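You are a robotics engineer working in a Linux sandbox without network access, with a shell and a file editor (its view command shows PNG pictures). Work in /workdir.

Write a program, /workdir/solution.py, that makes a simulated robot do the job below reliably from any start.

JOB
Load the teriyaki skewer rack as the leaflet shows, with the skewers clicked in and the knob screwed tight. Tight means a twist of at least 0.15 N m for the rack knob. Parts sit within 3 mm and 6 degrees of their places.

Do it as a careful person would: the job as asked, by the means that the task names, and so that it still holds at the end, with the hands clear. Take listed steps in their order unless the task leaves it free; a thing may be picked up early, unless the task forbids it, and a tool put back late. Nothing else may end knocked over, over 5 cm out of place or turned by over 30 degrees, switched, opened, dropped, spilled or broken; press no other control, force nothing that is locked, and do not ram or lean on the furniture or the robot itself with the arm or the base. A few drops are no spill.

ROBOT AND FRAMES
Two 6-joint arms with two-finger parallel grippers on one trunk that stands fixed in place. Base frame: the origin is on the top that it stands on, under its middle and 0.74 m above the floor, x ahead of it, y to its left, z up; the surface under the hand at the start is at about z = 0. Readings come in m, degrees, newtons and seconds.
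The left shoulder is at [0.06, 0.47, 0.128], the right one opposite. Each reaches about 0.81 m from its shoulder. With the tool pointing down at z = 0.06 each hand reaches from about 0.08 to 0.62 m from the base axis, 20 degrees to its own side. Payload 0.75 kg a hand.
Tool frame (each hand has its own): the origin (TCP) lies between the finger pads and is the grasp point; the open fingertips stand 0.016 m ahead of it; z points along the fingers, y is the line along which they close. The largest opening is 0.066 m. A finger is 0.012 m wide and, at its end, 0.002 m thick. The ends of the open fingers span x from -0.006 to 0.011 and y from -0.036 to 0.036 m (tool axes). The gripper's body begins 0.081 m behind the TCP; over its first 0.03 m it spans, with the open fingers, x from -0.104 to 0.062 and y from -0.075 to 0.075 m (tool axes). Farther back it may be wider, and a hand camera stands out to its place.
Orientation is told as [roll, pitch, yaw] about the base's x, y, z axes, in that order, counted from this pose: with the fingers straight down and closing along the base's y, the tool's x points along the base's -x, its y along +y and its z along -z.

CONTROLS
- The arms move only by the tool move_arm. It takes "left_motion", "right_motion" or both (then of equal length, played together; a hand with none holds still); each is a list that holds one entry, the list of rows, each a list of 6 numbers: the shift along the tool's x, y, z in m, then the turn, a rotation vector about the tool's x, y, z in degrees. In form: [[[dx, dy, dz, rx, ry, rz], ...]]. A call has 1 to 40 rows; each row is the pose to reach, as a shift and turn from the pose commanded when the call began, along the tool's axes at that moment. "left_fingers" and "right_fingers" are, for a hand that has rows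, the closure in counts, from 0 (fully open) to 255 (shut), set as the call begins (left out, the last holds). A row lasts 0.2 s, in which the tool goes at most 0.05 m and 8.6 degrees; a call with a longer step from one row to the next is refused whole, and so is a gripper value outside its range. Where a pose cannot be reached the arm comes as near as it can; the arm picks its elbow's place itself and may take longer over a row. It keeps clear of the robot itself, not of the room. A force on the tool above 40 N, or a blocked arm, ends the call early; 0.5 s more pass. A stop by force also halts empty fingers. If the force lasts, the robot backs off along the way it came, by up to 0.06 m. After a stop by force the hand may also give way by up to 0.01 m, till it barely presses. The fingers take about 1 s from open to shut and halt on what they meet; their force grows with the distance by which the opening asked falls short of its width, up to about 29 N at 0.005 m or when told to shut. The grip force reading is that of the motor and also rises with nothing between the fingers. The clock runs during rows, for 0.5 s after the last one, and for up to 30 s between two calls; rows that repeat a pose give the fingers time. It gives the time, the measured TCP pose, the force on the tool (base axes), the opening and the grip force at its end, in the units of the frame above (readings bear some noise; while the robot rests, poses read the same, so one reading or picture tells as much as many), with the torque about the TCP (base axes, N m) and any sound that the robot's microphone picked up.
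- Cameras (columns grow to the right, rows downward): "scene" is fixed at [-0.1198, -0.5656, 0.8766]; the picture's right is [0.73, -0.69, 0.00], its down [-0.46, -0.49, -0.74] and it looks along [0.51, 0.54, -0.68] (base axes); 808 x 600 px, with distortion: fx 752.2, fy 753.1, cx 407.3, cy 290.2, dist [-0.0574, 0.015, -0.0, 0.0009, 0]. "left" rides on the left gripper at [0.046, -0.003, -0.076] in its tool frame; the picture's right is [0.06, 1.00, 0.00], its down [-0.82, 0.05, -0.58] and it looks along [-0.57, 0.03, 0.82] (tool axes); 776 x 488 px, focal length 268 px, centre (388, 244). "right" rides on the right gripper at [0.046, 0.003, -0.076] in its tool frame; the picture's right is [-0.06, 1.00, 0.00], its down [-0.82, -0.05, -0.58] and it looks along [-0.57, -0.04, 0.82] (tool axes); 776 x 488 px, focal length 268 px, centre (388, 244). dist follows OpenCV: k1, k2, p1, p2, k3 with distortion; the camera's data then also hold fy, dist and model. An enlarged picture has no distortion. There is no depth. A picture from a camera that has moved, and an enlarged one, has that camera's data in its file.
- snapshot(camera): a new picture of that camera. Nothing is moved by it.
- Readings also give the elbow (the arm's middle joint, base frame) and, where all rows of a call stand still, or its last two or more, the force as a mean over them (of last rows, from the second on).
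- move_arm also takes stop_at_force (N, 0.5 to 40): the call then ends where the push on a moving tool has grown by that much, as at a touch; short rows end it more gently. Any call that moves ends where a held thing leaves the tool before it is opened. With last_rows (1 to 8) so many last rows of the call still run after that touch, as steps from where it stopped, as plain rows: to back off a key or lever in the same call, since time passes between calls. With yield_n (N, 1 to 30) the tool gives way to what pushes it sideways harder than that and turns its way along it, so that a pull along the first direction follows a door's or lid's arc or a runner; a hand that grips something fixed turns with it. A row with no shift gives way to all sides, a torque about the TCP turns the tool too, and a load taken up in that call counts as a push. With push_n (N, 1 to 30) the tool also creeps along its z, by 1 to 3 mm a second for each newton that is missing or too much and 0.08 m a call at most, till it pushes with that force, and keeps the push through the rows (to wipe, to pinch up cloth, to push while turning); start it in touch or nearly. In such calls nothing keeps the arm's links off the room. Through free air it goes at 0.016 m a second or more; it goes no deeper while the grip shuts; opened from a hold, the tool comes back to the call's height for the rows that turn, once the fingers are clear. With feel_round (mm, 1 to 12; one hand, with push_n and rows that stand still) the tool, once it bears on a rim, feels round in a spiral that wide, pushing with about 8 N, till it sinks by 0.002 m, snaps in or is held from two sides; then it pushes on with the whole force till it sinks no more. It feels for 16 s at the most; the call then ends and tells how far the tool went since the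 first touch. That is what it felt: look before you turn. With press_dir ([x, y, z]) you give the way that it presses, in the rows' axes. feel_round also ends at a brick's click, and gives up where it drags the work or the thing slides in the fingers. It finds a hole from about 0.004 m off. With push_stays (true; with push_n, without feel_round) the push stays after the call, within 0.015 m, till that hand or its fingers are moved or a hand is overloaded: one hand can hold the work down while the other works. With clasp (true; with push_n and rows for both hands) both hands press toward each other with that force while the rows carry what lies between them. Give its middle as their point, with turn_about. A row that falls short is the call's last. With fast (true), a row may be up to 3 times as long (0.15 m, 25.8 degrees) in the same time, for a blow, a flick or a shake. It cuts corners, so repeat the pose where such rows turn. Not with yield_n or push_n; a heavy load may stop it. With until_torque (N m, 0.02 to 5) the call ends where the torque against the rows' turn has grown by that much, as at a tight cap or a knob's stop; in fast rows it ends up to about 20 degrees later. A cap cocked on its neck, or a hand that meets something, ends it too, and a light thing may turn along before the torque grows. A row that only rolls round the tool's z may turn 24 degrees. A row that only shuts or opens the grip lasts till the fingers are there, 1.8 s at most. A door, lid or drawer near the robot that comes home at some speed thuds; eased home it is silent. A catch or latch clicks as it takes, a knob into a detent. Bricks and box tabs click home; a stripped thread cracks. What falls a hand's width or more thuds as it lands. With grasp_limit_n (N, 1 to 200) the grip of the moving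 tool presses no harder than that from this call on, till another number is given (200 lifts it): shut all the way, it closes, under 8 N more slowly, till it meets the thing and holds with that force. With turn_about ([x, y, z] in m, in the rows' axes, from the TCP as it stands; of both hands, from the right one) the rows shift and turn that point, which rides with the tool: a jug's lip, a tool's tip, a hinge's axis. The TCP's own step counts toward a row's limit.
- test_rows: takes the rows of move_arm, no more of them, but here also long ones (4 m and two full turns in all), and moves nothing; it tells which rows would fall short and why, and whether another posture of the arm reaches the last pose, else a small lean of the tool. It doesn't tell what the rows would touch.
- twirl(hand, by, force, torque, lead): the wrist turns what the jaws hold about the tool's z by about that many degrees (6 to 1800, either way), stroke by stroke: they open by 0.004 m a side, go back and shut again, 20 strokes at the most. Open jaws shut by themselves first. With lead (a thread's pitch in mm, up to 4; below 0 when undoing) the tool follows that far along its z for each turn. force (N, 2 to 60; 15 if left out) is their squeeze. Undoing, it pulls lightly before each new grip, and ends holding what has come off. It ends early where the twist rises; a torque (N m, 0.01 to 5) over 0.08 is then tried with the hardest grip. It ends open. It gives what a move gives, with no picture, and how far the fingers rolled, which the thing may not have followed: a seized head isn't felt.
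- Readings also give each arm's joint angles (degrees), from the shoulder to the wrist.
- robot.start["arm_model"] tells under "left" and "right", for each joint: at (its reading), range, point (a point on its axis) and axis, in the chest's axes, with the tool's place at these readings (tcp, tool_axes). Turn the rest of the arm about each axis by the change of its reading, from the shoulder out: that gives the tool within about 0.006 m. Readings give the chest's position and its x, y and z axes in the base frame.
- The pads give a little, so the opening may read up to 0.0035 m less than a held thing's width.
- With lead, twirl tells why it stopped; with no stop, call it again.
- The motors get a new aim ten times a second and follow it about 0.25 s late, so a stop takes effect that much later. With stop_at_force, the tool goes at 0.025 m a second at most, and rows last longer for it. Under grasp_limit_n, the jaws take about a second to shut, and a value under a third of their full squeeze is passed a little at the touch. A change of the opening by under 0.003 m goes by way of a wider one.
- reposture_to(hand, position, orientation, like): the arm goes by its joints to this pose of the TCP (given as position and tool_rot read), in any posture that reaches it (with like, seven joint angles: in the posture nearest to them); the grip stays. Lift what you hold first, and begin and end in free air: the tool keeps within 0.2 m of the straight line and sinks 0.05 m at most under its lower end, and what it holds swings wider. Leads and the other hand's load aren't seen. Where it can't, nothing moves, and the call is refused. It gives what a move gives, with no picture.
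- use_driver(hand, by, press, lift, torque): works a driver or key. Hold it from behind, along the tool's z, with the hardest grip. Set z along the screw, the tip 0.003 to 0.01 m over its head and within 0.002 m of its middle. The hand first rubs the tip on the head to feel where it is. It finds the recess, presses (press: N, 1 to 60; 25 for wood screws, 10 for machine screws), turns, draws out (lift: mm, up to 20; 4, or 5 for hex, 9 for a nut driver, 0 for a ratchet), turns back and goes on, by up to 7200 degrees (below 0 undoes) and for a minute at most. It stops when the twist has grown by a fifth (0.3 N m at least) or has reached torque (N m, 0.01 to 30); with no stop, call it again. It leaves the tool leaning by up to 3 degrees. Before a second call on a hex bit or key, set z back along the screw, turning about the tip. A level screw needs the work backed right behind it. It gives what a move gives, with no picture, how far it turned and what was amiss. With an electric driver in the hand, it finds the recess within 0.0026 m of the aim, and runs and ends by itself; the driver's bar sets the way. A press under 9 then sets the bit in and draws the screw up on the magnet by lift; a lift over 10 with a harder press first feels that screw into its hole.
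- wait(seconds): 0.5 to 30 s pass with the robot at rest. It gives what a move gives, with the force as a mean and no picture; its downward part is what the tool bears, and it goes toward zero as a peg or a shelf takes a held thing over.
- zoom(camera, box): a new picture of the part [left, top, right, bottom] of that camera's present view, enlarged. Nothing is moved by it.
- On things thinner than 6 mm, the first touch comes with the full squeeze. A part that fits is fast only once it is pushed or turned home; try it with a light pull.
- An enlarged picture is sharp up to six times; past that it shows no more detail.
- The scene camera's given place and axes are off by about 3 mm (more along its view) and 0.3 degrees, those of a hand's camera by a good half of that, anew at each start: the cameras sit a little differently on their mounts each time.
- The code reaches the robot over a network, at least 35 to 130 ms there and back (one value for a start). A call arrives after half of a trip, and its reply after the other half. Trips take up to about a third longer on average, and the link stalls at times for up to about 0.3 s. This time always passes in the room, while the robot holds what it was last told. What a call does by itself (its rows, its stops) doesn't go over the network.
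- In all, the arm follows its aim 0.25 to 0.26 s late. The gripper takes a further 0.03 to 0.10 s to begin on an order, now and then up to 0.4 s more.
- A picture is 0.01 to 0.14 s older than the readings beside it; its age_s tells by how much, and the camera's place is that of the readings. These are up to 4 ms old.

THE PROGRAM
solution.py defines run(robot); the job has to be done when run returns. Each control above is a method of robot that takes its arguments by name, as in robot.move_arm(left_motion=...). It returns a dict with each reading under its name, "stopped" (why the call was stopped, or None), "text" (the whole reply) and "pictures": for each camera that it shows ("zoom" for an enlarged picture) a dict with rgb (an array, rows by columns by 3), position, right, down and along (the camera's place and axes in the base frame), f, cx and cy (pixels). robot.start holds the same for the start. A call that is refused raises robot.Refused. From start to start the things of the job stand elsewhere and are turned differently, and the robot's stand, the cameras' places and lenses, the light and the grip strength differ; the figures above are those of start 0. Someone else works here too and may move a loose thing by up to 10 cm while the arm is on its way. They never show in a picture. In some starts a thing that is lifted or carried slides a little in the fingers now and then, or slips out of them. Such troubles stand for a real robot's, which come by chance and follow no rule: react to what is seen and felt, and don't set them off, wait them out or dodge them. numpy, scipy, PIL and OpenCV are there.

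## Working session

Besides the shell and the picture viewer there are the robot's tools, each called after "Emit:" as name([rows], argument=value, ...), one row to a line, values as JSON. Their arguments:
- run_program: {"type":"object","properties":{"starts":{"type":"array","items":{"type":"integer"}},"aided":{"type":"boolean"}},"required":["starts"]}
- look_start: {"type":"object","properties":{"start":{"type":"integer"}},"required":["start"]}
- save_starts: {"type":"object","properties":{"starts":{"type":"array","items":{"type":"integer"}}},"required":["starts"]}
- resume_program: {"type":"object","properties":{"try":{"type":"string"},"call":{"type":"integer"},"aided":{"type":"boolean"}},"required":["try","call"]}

Start 0 reads:
clock: 0.0
left_position: [0.3625, 0.3954, 0.2498]
left_tool_rot: [0.3, 1.2, -0.1]
left_wrist_force: [-0.1, 0.1, -0.6]
left_ft_torque: [0.04, -0.01, -0.01]
left_finger_gap: 0.0661
left_grasp_force: 0.1
left_joint angles: [13.9, -8.2, 0.0, 95.1, 0.0, 94.3, 13.7]
left_elbow: [0.0762, 0.4644, 0.4321]
right_position: [0.3948, -0.4703, 0.2024]
right_tool_rot: [0.0, 1.1, -0.3]
right_wrist_force: [0.3, 0.4, -0.1]
right_ft_torque: [0.03, -0.04, 0.01]
right_finger_gap: 0.0658
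right_grasp_force: 0.1
right_joint angles: [0.0, -3.7, 0.0, 99.3, 0.0, 85.5, 0.3]
right_elbow: [0.0994, -0.4696, 0.4316]
chest position: [0.0002, 0.0001, 0.128]
chest axes: [[1.0, 0.0, 0.0], [0.0, 1.0, 0.0], [0.0, 0.0, 1.0]]
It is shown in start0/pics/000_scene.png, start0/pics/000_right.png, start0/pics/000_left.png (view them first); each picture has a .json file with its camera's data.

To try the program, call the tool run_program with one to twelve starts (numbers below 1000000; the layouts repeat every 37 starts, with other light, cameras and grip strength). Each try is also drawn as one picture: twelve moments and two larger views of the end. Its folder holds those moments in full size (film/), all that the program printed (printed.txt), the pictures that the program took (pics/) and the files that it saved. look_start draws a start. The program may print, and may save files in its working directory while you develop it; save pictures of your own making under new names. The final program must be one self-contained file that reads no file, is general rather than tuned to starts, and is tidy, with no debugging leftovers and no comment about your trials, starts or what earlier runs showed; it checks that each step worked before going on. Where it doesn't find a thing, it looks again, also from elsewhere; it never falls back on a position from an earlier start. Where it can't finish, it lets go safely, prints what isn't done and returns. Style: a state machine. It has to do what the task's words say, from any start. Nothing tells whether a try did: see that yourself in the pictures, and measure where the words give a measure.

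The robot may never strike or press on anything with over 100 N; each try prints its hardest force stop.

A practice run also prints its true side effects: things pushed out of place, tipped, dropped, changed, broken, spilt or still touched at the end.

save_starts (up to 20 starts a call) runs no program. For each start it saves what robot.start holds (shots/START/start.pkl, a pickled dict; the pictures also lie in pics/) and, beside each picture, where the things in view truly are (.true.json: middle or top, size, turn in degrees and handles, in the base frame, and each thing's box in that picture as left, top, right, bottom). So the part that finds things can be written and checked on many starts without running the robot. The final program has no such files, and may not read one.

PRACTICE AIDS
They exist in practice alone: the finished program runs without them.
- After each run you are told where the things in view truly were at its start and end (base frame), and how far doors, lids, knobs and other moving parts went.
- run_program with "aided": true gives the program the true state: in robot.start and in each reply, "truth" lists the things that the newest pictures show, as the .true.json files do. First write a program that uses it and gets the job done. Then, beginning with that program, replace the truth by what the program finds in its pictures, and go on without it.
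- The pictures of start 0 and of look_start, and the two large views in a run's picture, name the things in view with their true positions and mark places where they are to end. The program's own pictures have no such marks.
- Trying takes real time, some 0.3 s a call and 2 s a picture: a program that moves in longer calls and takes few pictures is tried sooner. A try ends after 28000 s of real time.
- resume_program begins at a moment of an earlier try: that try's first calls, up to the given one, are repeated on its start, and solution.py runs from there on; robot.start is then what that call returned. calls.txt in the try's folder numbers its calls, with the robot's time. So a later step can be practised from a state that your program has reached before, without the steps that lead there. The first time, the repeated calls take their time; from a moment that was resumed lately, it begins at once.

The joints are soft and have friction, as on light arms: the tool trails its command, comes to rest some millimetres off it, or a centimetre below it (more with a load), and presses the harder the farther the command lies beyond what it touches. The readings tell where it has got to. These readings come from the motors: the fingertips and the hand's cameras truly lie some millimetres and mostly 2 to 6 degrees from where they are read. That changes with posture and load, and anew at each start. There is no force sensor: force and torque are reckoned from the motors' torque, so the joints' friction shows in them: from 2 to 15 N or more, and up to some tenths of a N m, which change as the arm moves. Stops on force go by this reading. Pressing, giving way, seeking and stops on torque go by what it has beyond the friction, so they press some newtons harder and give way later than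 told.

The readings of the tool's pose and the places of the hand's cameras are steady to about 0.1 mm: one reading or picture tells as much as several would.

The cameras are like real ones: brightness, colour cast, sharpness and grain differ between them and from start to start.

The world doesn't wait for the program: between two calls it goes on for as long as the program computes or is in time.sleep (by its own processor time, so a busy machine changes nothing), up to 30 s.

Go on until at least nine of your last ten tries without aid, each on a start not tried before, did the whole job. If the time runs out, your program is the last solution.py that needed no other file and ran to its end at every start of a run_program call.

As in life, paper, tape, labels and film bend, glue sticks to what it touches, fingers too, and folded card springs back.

```bash
cd /workdir; ls -laR . | head -50; cat start0/pics/*.json; nproc; free -g; python3 -c "import cv2, scipy, numpy; print(cv2.__version__, scipy.__version__, numpy.__version__)"; pip list 2>/dev/null
```

```text
.:
total 16
drwxr-xr-x  4 agent agent 4096 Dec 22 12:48 .
drwxr-xr-x 22 root  root  4096 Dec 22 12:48 ..
drwxr-xr-x  2 agent agent 4096 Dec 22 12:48 pics
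drwxr-xr-x  3 agent agent 4096 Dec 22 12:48 start0

./pics:
total 8
drwxr-xr-x 2 agent agent 4096 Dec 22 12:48 .
drwxr-xr-x 4 agent agent 4096 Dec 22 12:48 ..

./start0:
total 12
drwxr-xr-x 3 agent agent 4096 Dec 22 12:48 .
drwxr-xr-x 4 agent agent 4096 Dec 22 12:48 ..
drwxr-xr-x 2 agent agent 4096 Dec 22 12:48 pics

./start0/pics:
total 1608
drwxr-xr-x 2 agent agent   4096 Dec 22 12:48 .
drwxr-xr-x 3 agent agent   4096 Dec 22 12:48 ..
-rw-r--r-- 1 agent agent    197 Jan  1  1970 000_left.json
-rw-r--r-- 1 agent agent 485468 Jan  1  1970 000_left.png
-rw-r--r-- 1 agent agent    198 Jan  1  1970 000_right.json
-rw-r--r-- 1 agent agent 441009 Jan  1  1970 000_right.png
-rw-r--r-- 1 agent agent    274 Jan  1  1970 000_scene.json
-rw-r--r-- 1 agent agent 693894 Jan  1  1970 000_scene.png
{"position": [0.3163, 0.3914, 0.3267], "right": [-0.0577, 0.9983, 0.0069], "down": [0.8273, 0.044, 0.5599], "along": [0.5586, 0.0379, -0.8285], "f": 267.6, "cx": 388.0, "cy": 244.0, "age_s": 0.045}{"position": [0.35, -0.468, 0.2781], "right": [0.0658, 0.9978, -0.0012], "down": [0.8262, -0.0539, 0.5609], "along": [0.5596, -0.0379, -0.8279], "f": 267.6, "cx": 388.0, "cy": 244.0, "age_s": 0.036}{"position": [-0.1198, -0.5656, 0.8766], "right": [0.7269, -0.6868, 0.0], "down": [-0.4642, -0.4913, -0.737], "along": [0.5062, 0.5357, -0.6759], "f": 752.2, "cx": 407.3, "cy": 290.2, "fy": 753.1, "dist": [-0.0574, 0.015, -0.0, 0.0009, 0], "model": "radial", "age_s": 0.059}2
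               total        used        free      shared  buff/cache   available
Mem:               3           0           3           0           0           3
Swap:              0           0           0
4.12.0 1.16.1 2.3.5
```

View /workdir/start0/pics/000_scene.png

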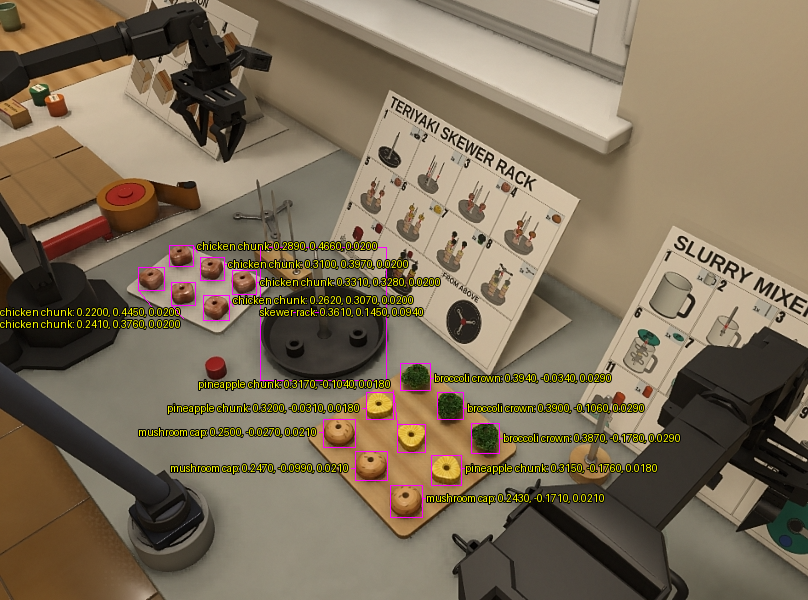

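View /workdir/start0/pics/000_right.png

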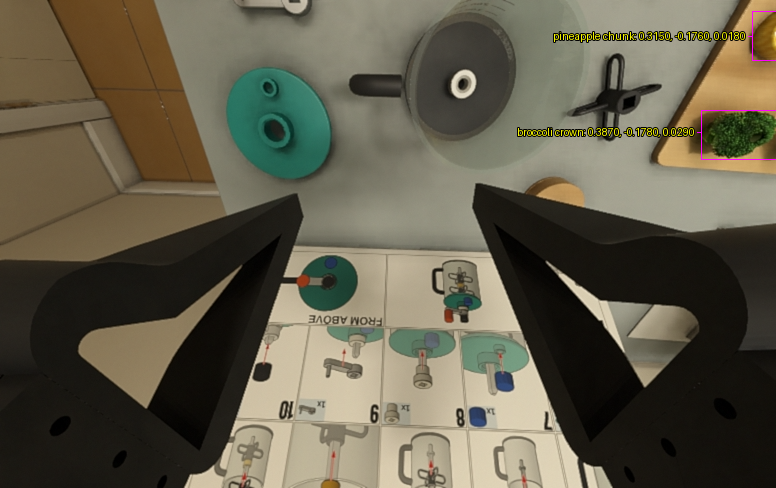

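View /workdir/start0/pics/000_left.png

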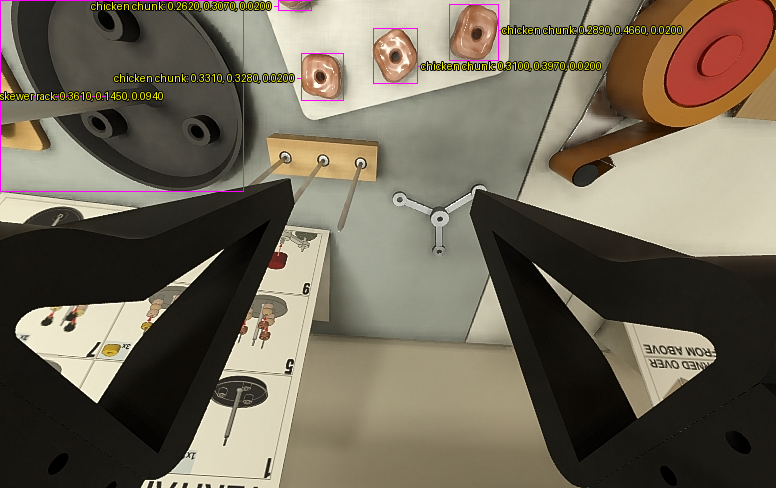

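Emit:
save_starts(starts=[0,1,2,3,4,5,6,7,8,9,10,11])

```text
shots/0: start.pkl, pics/000_scene.true.json, pics/000_right.true.json, pics/000_left.true.json
shots/1: start.pkl, pics/000_scene.true.json, pics/000_right.true.json, pics/000_left.true.json
shots/2: start.pkl, pics/000_scene.true.json, pics/000_right.true.json, pics/000_left.true.json
shots/3: start.pkl, pics/000_scene.true.json, pics/000_right.true.json, pics/000_left.true.json
shots/4: start.pkl, pics/000_scene.true.json, pics/000_right.true.json, pics/000_left.true.json
shots/5: start.pkl, pics/000_scene.true.json, pics/000_right.true.json, pics/000_left.true.json
shots/6: start.pkl, pics/000_scene.true.json, pics/000_right.true.json, pics/000_left.true.json
shots/7: start.pkl, pics/000_scene.true.json, pics/000_right.true.json, pics/000_left.true.json
shots/8: start.pkl, pics/000_scene.true.json, pics/000_right.true.json, pics/000_left.true.json
shots/9: start.pkl, pics/000_scene.true.json, pics/000_right.true.json, pics/000_left.true.json
shots/10: start.pkl, pics/000_scene.true.json, pics/000_right.true.json, pics/000_left.true.json
shots/11: start.pkl, pics/000_scene.true.json, pics/000_right.true.json, pics/000_left.true.json
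```

```bash
cd /workdir; cat > solution.py <<'E'
import numpy as np, pickle
def run(robot):
    s=robot.start
    print({k:v for k,v in s.items() if k not in('pictures',)})
    for box in ([320,80,590,380],[370,100,480,200],[440,140,580,270],[340,160,450,270],[410,210,540,320],[325,210,430,310],[420,260,510,370],[240,170,400,390],[220,160,330,290]):
        r=robot.zoom(camera='scene',box=box)
        print(r['text'], {k:(v if k!='rgb' else v.shape) for k,v in r['pictures']['zoom'].items()})
E
```

```text
(no output)
```

Emit:
run_program(starts=[0], aided=true)

```text
start 0: the program ran to its end; ended at 2 s after 9 calls; force stops 0; side effects: none; picture: runs/002_start0/film.png
truly, at the start (base frame, m): skewer rack middle [0.361, 0.145, 0.094], turned -90.0 degrees; chicken chunk middle [0.22, 0.445, 0.02], turned 107.0 degrees; chicken chunk middle [0.241, 0.376, 0.02], turned 154.0 degrees; chicken chunk middle [0.262, 0.307, 0.02], turned -159.0 degrees; mushroom cap middle [0.25, -0.027, 0.021], turned 118.0 degrees; mushroom cap middle [0.247, -0.099, 0.021], turned 165.0 degrees; mushroom cap middle [0.243, -0.171, 0.021], turned -148.0 degrees; chicken chunk middle [0.289, 0.466, 0.02], turned 169.0 degrees; chicken chunk middle [0.31, 0.397, 0.02], turned -144.0 degrees; chicken chunk middle [0.331, 0.328, 0.02], turned -97.0 degrees; pineapple chunk middle [0.32, -0.031, 0.018], turned -180.0 degrees; pineapple chunk middle [0.317, -0.104, 0.018], turned -133.0 degrees; pineapple chunk middle [0.315, -0.176, 0.018], turned -86.0 degrees; broccoli crown middle [0.394, -0.034, 0.029], turned -149.0 degrees; broccoli crown middle [0.39, -0.106, 0.029], turned -102.0 degrees; broccoli crown middle [0.387, -0.178, 0.029], turned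 -55.0 degrees
truly, at the end (base frame, m): skewer rack middle [0.361, 0.145, 0.094], turned -90.0 degrees; chicken chunk middle [0.22, 0.445, 0.02], turned 107.0 degrees; chicken chunk middle [0.241, 0.376, 0.02], turned 154.0 degrees; chicken chunk middle [0.262, 0.307, 0.02], turned -159.0 degrees; mushroom cap middle [0.25, -0.027, 0.021], turned 118.0 degrees; mushroom cap middle [0.247, -0.099, 0.021], turned 165.0 degrees; mushroom cap middle [0.243, -0.171, 0.021], turned -148.0 degrees; chicken chunk middle [0.289, 0.466, 0.02], turned 169.0 degrees; chicken chunk middle [0.31, 0.397, 0.02], turned -144.0 degrees; chicken chunk middle [0.331, 0.328, 0.02], turned -97.0 degrees; pineapple chunk middle [0.32, -0.031, 0.018], turned -180.0 degrees; pineapple chunk middle [0.317, -0.104, 0.018], turned -133.0 degrees; pineapple chunk middle [0.315, -0.176, 0.018], turned -86.0 degrees; broccoli crown middle [0.394, -0.034, 0.029], turned -149.0 degrees; broccoli crown middle [0.39, -0.106, 0.029], turned -102.0 degrees; broccoli crown middle [0.387, -0.178, 0.029], turned -55.0 degrees
, 'cy': 422.7, 'age_s': 0.057, 'rgb': (603, 808, 3)}
5.99 times; it has an f, cx and cy of its own {'position': array([-0.1198, -0.5656,  0.8766]), 'right': array([ 0.7269, -0.6868,  0.    ]), 'down': array([-0.4642, -0.4913, -0.737 ]), 'along': array([ 0.5062,  0.5357, -0.6759]), 'f': 4508.8, 'cx': 297.6, 'cy': 1143.2, 'age_s': 0.084, 'rgb': (603, 808, 3)}
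4.62 times; it has an f, cx and cy of its own {'position': array([-0.1198, -0.5656,  0.8766]), 'right': array([ 0.7269, -0.6868,  0.    ]), 'down': array([-0.4642, -0.4913, -0.737 ]), 'along': array([ 0.5062,  0.5357, -0.6759]), 'f': 3472.8, 'cx': -72.0, 'cy': 695.9, 'age_s': 0.065, 'rgb': (603, 808, 3)}
5.47 times; it has an f, cx and cy of its own {'position': array([-0.1198, -0.5656,  0.8766]), 'right': array([ 0.7269, -0.6868,  0.    ]), 'down': array([-0.4642, -0.4913, -0.737 ]), 'along': array([ 0.5062,  0.5357, -0.6759]), 'f': 4117.9, 'cx': 471.6, 'cy': 713.2, 'age_s': 0.092, 'rgb': (603, 808, 3)}
5.47 times; it has an f, cx and cy of its own {'position': array([-0.1198, -0.5656,  0.8766]), 'right': array([ 0.7269, -0.6868,  0.    ]), 'down': array([-0.4642, -0.4913, -0.737 ]), 'along': array([ 0.5062,  0.5357, -0.6759]), 'f': 4117.9, 'cx': 32.5, 'cy': 439.4, 'age_s': 0.109, 'rgb': (603, 808, 3)}
6.03 times; it has an f, cx and cy of its own {'position': array([-0.1198, -0.5656,  0.8766]), 'right': array([ 0.7269, -0.6868,  0.    ]), 'down': array([-0.4642, -0.4913, -0.737 ]), 'along': array([ 0.5062,  0.5357, -0.6759]), 'f': 4535.6, 'cx': 584.0, 'cy': 483.5, 'age_s': 0.07, 'rgb': (603, 808, 3)}
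5.48 times; it has an f, cx and cy of its own {'position': array([-0.1198, -0.5656,  0.8766]), 'right': array([ 0.7269, -0.6868,  0.    ]), 'down': array([-0.4642, -0.4913, -0.737 ]), 'along': array([ 0.5062,  0.5357, -0.6759]), 'f': 4121.1, 'cx': 87.4, 'cy': 165.2, 'age_s': 0.097, 'rgb': (603, 808, 3)}
2.73 times; it has an f, cx and cy of its own {'position': array([-0.1198, -0.5656,  0.8766]), 'right': array([ 0.7269, -0.6868,  0.    ]), 'down': array([-0.4642, -0.4913, -0.737 ]), 'along': array([ 0.5062,  0.5357, -0.6759]), 'f': 2054.1, 'cx': 643.5, 'cy': 329.2, 'age_s': 0.058, 'rgb': (603, 808, 3)}
4.61 times; it has an f, cx and cy of its own {'position': array([-0.1198, -0.5656,  0.8766]), 'right': array([ 0.7269, -0.6868,  0.    ]), 'down': array([-0.4642, -0.4913, -0.737 ]), 'along': array([ 0.5062,  0.5357, -0.6759]), 'f': 3470.6, 'cx': 1017.1, 'cy': 603.5, 'age_s': 0.048, 'rgb': (603, 808, 3)}
```

```bash
cd /workdir; ls -R runs/002_start0; head -c 9000 runs/002_start0/printed.txt; echo; cat shots/0/pics/000_scene.true.json | head -c 3000; cat runs/002_start0/calls.txt
```

```text
runs/002_start0:
calls.txt
film
film.png
pics
printed.txt
solution.py

runs/002_start0/film:
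00_0s.png
01_0s.png
02_0s.png
03_0s.png
04_0s.png
05_0s.png
06_2s.png
07_2s.png
08_2s.png
09_2s.png
10_2s.png
11_2s.png

runs/002_start0/pics:
000_left.json
000_left.png
000_right.json
000_right.png
000_scene.json
000_scene.png
001_zoom.json
001_zoom.png
002_zoom.json
002_zoom.png
003_zoom.json
003_zoom.png
004_zoom.json
004_zoom.png
005_zoom.json
005_zoom.png
006_zoom.json
006_zoom.png
007_zoom.json
007_zoom.png
008_zoom.json
008_zoom.png
009_zoom.json
009_zoom.png
{'stopped': None, 'text': 'clock: 0.0\nleft_position: [0.3625, 0.3954, 0.2498]\nleft_tool_rot: [0.3, 1.2, -0.1]\nleft_wrist_force: [-0.1, 0.1, -0.6]\nleft_ft_torque: [0.04, -0.01, -0.01]\nleft_finger_gap: 0.0661\nleft_grasp_force: 0.1\nleft_joint angles: [13.9, -8.2, 0.0, 95.1, 0.0, 94.3, 13.7]\nleft_elbow: [0.0762, 0.4644, 0.4321]\nright_position: [0.3948, -0.4703, 0.2024]\nright_tool_rot: [0.0, 1.1, -0.3]\nright_wrist_force: [0.3, 0.4, -0.1]\nright_ft_torque: [0.03, -0.04, 0.01]\nright_finger_gap: 0.0658\nright_grasp_force: 0.1\nright_joint angles: [0.0, -3.7, 0.0, 99.3, 0.0, 85.5, 0.3]\nright_elbow: [0.0994, -0.4696, 0.4316]\nchest position: [0.0002, 0.0001, 0.128]\nchest axes: [[1.0, 0.0, 0.0], [0.0, 1.0, 0.0], [0.0, 0.0, 1.0]]', 'clock': 0.0, 'left_position': [0.3625, 0.3954, 0.2498], 'left_tool_rot': [0.3, 1.2, -0.1], 'left_wrist_force': [-0.1, 0.1, -0.6], 'left_ft_torque': [0.04, -0.01, -0.01], 'left_finger_gap': 0.0661, 'left_grasp_force': 0.1, 'left_joint angles': [13.9, -8.2, 0.0, 95.1, 0.0, 94.3, 13.7], 'left_elbow': [0.0762, 0.4644, 0.4321], 'right_position': [0.3948, -0.4703, 0.2024], 'right_tool_rot': [0.0, 1.1, -0.3], 'right_wrist_force': [0.3, 0.4, -0.1], 'right_ft_torque': [0.03, -0.04, 0.01], 'right_finger_gap': 0.0658, 'right_grasp_force': 0.1, 'right_joint angles': [0.0, -3.7, 0.0, 99.3, 0.0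, 85.5, 0.3], 'right_elbow': [0.0994, -0.4696, 0.4316], 'chest position': [0.0002, 0.0001, 0.128], 'chest axes': [[1.0, 0.0, 0.0], [0.0, 1.0, 0.0], [0.0, 0.0, 1.0]], 'truth': [{'name': 'skewer rack', 'centre': [0.361, 0.145, 0.094], 'size': [0.2, 0.2, 0.188], 'yaw': -90.0, 'tilt': 0, 'foot_top_z': [0.0, 0.188]}, {'name': 'chicken chunk', 'centre': [0.22, 0.445, 0.02], 'size': [0.038, 0.035, 0.024], 'yaw': 107.0, 'tilt': 0, 'foot_top_z': [0.008, 0.032]}, {'name': 'chicken chunk', 'centre': [0.241, 0.376, 0.02], 'size': [0.038, 0.035, 0.024], 'yaw': 154.0, 'tilt': 0, 'foot_top_z': [0.008, 0.032]}, {'name': 'chicken chunk', 'centre': [0.262, 0.307, 0.02], 'size': [0.038, 0.035, 0.024], 'yaw': -159.0, 'tilt': 0, 'foot_top_z': [0.008, 0.032]}, {'name': 'mushroom cap', 'centre': [0.25, -0.027, 0.021], 'size': [0.044, 0.042, 0.022], 'yaw': 118.0, 'tilt': 0, 'foot_top_z': [0.01, 0.032]}, {'name': 'mushroom cap', 'centre': [0.247, -0.099, 0.021], 'size': [0.044, 0.042, 0.022], 'yaw': 165.0, 'tilt': 0, 'foot_top_z': [0.01, 0.032]}, {'name': 'mushroom cap', 'centre': [0.243, -0.171, 0.021], 'size': [0.044, 0.042, 0.022], 'yaw': -148.0, 'tilt': 0, 'foot_top_z': [0.01, 0.032]}, {'name': 'chicken chunk', 'centre': [0.289, 0.466, 0.02], 'size': [0.038, 0.035, 0.024], 'yaw': 169.0, 'tilt': 0, 'foot_top_z': [0.008, 0.032]}, {'name': 'chicken chunk', 'centre': [0.31, 0.397, 0.02], 'size': [0.038, 0.035, 0.024], 'yaw': -144.0, 'tilt': 0, 'foot_top_z': [0.008, 0.032]}, {'name': 'chicken chunk', 'centre': [0.331, 0.328, 0.02], 'size': [0.038, 0.035, 0.024], 'yaw': -97.0, 'tilt': 0, 'foot_top_z': [0.008, 0.032]}, {'name': 'pineapple chunk', 'centre': [0.32, -0.031, 0.018], 'size': [0.038, 0.038, 0.016], 'yaw': -180.0, 'tilt': 0, 'foot_top_z': [0.01, 0.026]}, {'name': 'pineapple chunk', 'centre':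 [0.317, -0.104, 0.018], 'size': [0.038, 0.038, 0.016], 'yaw': -133.0, 'tilt': 0, 'foot_top_z': [0.01, 0.026]}, {'name': 'pineapple chunk', 'centre': [0.315, -0.176, 0.018], 'size': [0.038, 0.038, 0.016], 'yaw': -86.0, 'tilt': 0, 'foot_top_z': [0.01, 0.026]}, {'name': 'broccoli crown', 'centre': [0.394, -0.034, 0.029], 'size': [0.039, 0.044, 0.038], 'yaw': -149.0, 'tilt': 0, 'foot_top_z': [0.01, 0.048]}, {'name': 'broccoli crown', 'centre': [0.39, -0.106, 0.029], 'size': [0.039, 0.044, 0.038], 'yaw': -102.0, 'tilt': 0, 'foot_top_z': [0.01, 0.048]}, {'name': 'broccoli crown', 'centre': [0.387, -0.178, 0.029], 'size': [0.039, 0.044, 0.038], 'yaw': -55.0, 'tilt': 0, 'foot_top_z': [0.01, 0.048]}], 'arm_model': {'left': {'at': [13.87, -8.17, 0.0, 95.08, -0.01, 94.34, 13.71], 'range': [[-175.0, 175.0], [-104.0, 70.0], [0.0, 0.0], [2.0, 178.0], [-175.0, 175.0], [-105.0, 126.0], [-175.0, 175.0]], 'point': [[0.06, 0.47, -0.048], [0.06, 0.47, 0.0], [0.06, 0.47, 0.0], [0.0758, 0.4661, 0.3055], [0.2697, 0.4182, 0.3162], [0.3667, 0.3943, 0.3216], [0.3644, 0.3949, 0.2169]], 'axis': [[0.0, 0.0, -1.0], [0.2397, 0.9708, 0.0], [0.0, 0.0, 0.0], [0.2397, 0.9708, 0.0], [-0.9694, 0.2394, -0.0539], [0.2397, 0.9708, 0.0003], [0.0212, -0.0055, 0.9998]], 'slides': [False, False, False, False, False, False, False], 'tcp': [0.3625, 0.3954, 0.1219], 'tool_axes': [[-0.9998, 0.002, 0.0204], [0.0021, 1.0, 0.0055], [-0.0204, 0.0055, -0.9998]]}, 'right': {'at': [-0.01, -3.7, 0.0, 99.3, -0.03, 85.54, 0.29], 'range': [[-175.0, 175.0], [-104.0, 70.0], [0.0, 0.0], [2.0, 178.0], [-175.0, 175.0], [-105.0, 126.0], [-175.0, 175.0]], 'point': [[0.06, -0.47, -0.048], [0.06, -0.47, 0.0], [0.06, -0.47, 0.0], [0.1001, -0.47, 0.3033], [0.2991, -0.47, 0.2838], [0.3986, -0.4701, 0.274], [0.3966, -0.4701, 0.1693]], 'axis':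 [[0.0, 0.0, 1.0], [0.0002, 1.0, 0.0], [0.0, 0.0, 0.0], [0.0002, 1.0, 0.0], [0.9952, -0.0002, -0.0975], [0.0002, 1.0, -0.0006], [-0.0199, -0.0006, -0.9998]], 'slides': [False, False, False, False, False, False, False], 'tcp': [0.3947, -0.4702, 0.0743], 'tool_axes': [[-0.9998, 0.006, 0.0191], [0.0059, 1.0, -0.0007], [-0.0191, -0.0006, -0.9998]]}}}
2.00 times; it has an f, cx and cy of its own {'position': array([-0.1198, -0.5656,  0.8766]), 'right': array([ 0.7269, -0.6868,  0.    ]), 'down': array([-0.4642, -0.4913, -0.737 ]), 'along': array([ 0.5062,  0.5357, -0.6759]), 'f': 1504.2, 'cx': 307.9, 'cy': 422.7, 'age_s': 0.057, 'rgb': (603, 808, 3)}
5.99 times; it has an f, cx and cy of its own {'position': array([-0.1198, -0.5656,  0.8766]), 'right': array([ 0.7269, -0.6868,  0.    ]), 'down': array([-0.4642, -0.4913, -0.737 ]), 'along': array([ 0.5062,  0.5357, -0.6759]), 'f': 4508.8, 'cx': 297.6, 'cy': 1143.2, 'age_s': 0.084, 'rgb': (603, 808, 3)}
4.62 times; it has an f, cx and cy of its own {'position': array([-0.1198, -0.5656,  0.8766]), 'right': array([ 0.7269, -0.6868,  0.    ]), 'down': array([-0.4642, -0.4913, -0.737 ]), 'along': array([ 0.5062,  0.5357, -0.6759]), 'f': 3472.8, 'cx': -72.0, 'cy': 695.9, 'age_s': 0.065, 'rgb': (603, 808, 3)}
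5.47 times; it has an f, cx and cy of its own {'position': array([-0.1198, -0.5656,  0.8766]), 'right': array([ 0.7269, -0.6868,  0.    ]), 'down': array([-0.4642, -0.4913, -0.737 ]), 'along': array([ 0.5062,  0.5357, -0.6759]), 'f': 4117.9, 'cx': 471.6, 'cy': 713.2, 'age_s': 0.092, 'rgb': (603, 808, 3)}
5.47 times; it has an f, cx and cy of its own {'position': array([-0.1198, -0.5656,  0.8766]), 'right': array([ 0.7269, -0.6868,  0.    ]), 'down': array([-0.4642, -0.4913, -0.737 ]), 'along': array([ 0.5062,  0.5357, -0.6759]), 'f': 4117.9, 'cx': 32.5, 'cy': 439.4, 'age_s': 0.109, 'rgb': (603, 808, 3)}
6.03 times; it has an f, cx and cy of its own {'position': array([-0.1198, -0.5656,  0.8766]), 'right': array([ 0.7269, -0.6868,  0.    ]), 'down': array([-0.4642, -0.4913, -0.737 ]), 'along': array([ 0.5062,  0.5357, -0.6759]), 'f': 4535.6, 'cx': 584.0, 'cy': 483.5, 'age_s': 0.07, 'rgb': (603, 808, 3)}
5.48 times; it has an f, cx and cy of its own {'position': array([-0.1198, -0.5656,  0.8766]), 'right': array([ 0.7269, -0.6868,  0.    ]), 'down': array([-0.4642, -0.4913, -0.737 ]), 'along': array([ 0.5062,  0.5357, -0.6759]), 'f': 4121.1, 'cx': 87.4, 'cy': 165.2, 'age_s': 0.097, 'rgb': (603, 808, 3)}
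2.73 times; it has an f, cx and cy of its own {'position': array([-0.1198, -0.5656,  0.8766]), 'right': array([ 0.7269, -0.6868,  0.    ]), 'down': array([-0.4642, -0.4913, -0.737 ]), 'along': array([ 0.5062,  0.5357, -0.6759]), 'f': 2054.1, 'cx': 643.5, 'cy': 329.2, 'age_s': 0.058, 'rgb': (603, 808, 3)}
4.61 times; it has an f, cx and cy of its own {'position': array([-0.1198, -0.5656,  0.8766]), 'right': array([ 0.7269, -0.6868,  0.    ]), 'down': array([-0.4642, -0.4913, -0.737 ]), 'along': array([ 0.5062,  0.5357, -0.6759]), 'f': 3470.6, 'cx': 1017.1, 'cy': 603.5, 'age_s': 0.048, 'rgb': (603, 808, 3)}

{"time_s": 0.0, "things": [{"name": "skewer rack", "centre": [0.361, 0.145, 0.094], "size": [0.2, 0.2, 0.188], "yaw": -90.0, "tilt": 0, "foot_top_z": [0.0, 0.188], "box": [260, 247, 386, 380]}, {"name": "chicken chunk", "centre": [0.22, 0.445, 0.02], "size": [0.038, 0.035, 0.024], "yaw": 107.0, "tilt": 0, "foot_top_z": [0.008, 0.032], "box": [138, 267, 164, 290]}, {"name": "chicken chunk", "centre": [0.241, 0.376, 0.02], "size": [0.038, 0.035, 0.024], "yaw": 154.0, "tilt": 0, "foot_top_z": [0.008, 0.032], "box": [171, 282, 195, 305]}, {"name": "chicken chunk", "centre": [0.262, 0.307, 0.02], "size": [0.038, 0.035, 0.024], "yaw": -159.0, "tilt": 0, "foot_top_z": [0.008, 0.032], "box": [203, 295, 229, 320]}, {"name": "mushroom cap", "centre": [0.25, -0.027, 0.021], "size": [0.044, 0.042, 0.022], "yaw": 118.0, "tilt": 0, "foot_top_z": [0.01, 0.032], "box": [323, 419, 355, 447]}, {"name": "mushroom cap", "centre": [0.247, -0.099, 0.021], "size": [0.044, 0.042, 0.022], "yaw": 165.0, "tilt": 0, "foot_top_z": [0.01, 0.032], "box": [355, 451, 387, 480]}, {"name": "mushroom cap", "centre": [0.243, -0.171, 0.021], "size": [0.044, 0.042, 0.022], "yaw": -148.0, "tilt": 0, "foot_top_z":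 [0.01, 0.032], "box": [390, 485, 422, 517]}, {"name": "chicken chunk", "centre": [0.289, 0.466, 0.02], "size": [0.038, 0.035, 0.024], "yaw": 169.0, "tilt": 0, "foot_top_z": [0.008, 0.032], "box": [169, 245, 193, 266]}, {"name": "chicken chunk", "centre": [0.31, 0.397, 0.02], "size": [0.038, 0.035, 0.024], "yaw": -144.0, "tilt": 0, "foot_top_z": [0.008, 0.032], "box": [200, 257, 224, 280]}, {"name": "chicken chunk", "centre": [0.331, 0.328, 0.02], "size": [0.038, 0.035, 0.024], "yaw": -97.0, "tilt": 0, "foot_top_z": [0.008, 0.032], "box": [232, 270, 256, 294]}, {"name": "pineapple chunk", "centre": [0.32, -0.031, 0.018], "size": [0.038, 0.038, 0.016], "yaw": -180.0, "tilt": 0, "foot_top_z": [0.01, 0.026], "box": [366, 392, 393, 419]}, {"name": "pineapple chunk", "centre": [0.317, -0.104, 0.018], "size": [0.038, 0.038, 0.016], "yaw": -133.0, "tilt": 0, "foot_top_z": [0.01, 0.026], "box": [397, 424, 425, 452]}, {"name": "pineapple chunk", "centre": [0.315, -0.176, 0.018], "size": [0.038, 0.038, 0.016], "yaw": -86.0, "tilt": 0, "foot_top_z": [0.01, 0.026], "box": [431, 455, 461, 485]}, {"name": "broccoli crown", "centre": [0.394, -0.034, 0.029], "size": [0.039, 0.044, 0.038], "yaw": -149.0, "tilt": 0, "foot_top_z": [0.01, 0.048], "box": [400, 363, 430, 390]}, {"name": "broccoli crown", "centre": [0.39, -0.106, 0.029], "size": [0.039, 0.044, 0.038], "yaw": -102.0, "tilt": 0, "foot_top_z": [0.01, 0.048], "box": [437, 392, 463, 419]}, {"name": "broccoli crown", "centre": [0.387, -0.178, 0.029], "size": [0.039, 0.044, 0.038], "yaw": -55.0, "tilt": 0, "foot_top_z": [0.01, 0.048], "box": [471, 423, 499, 453]}]}1 0.1 s zoom
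2 0.3 s zoom
3 0.5 s zoom
4 0.6 s zoom
5 0.8 s zoom
6 0.9 s zoom
7 1.1 s zoom
8 1.3 s zoom
9 1.4 s zoom
```

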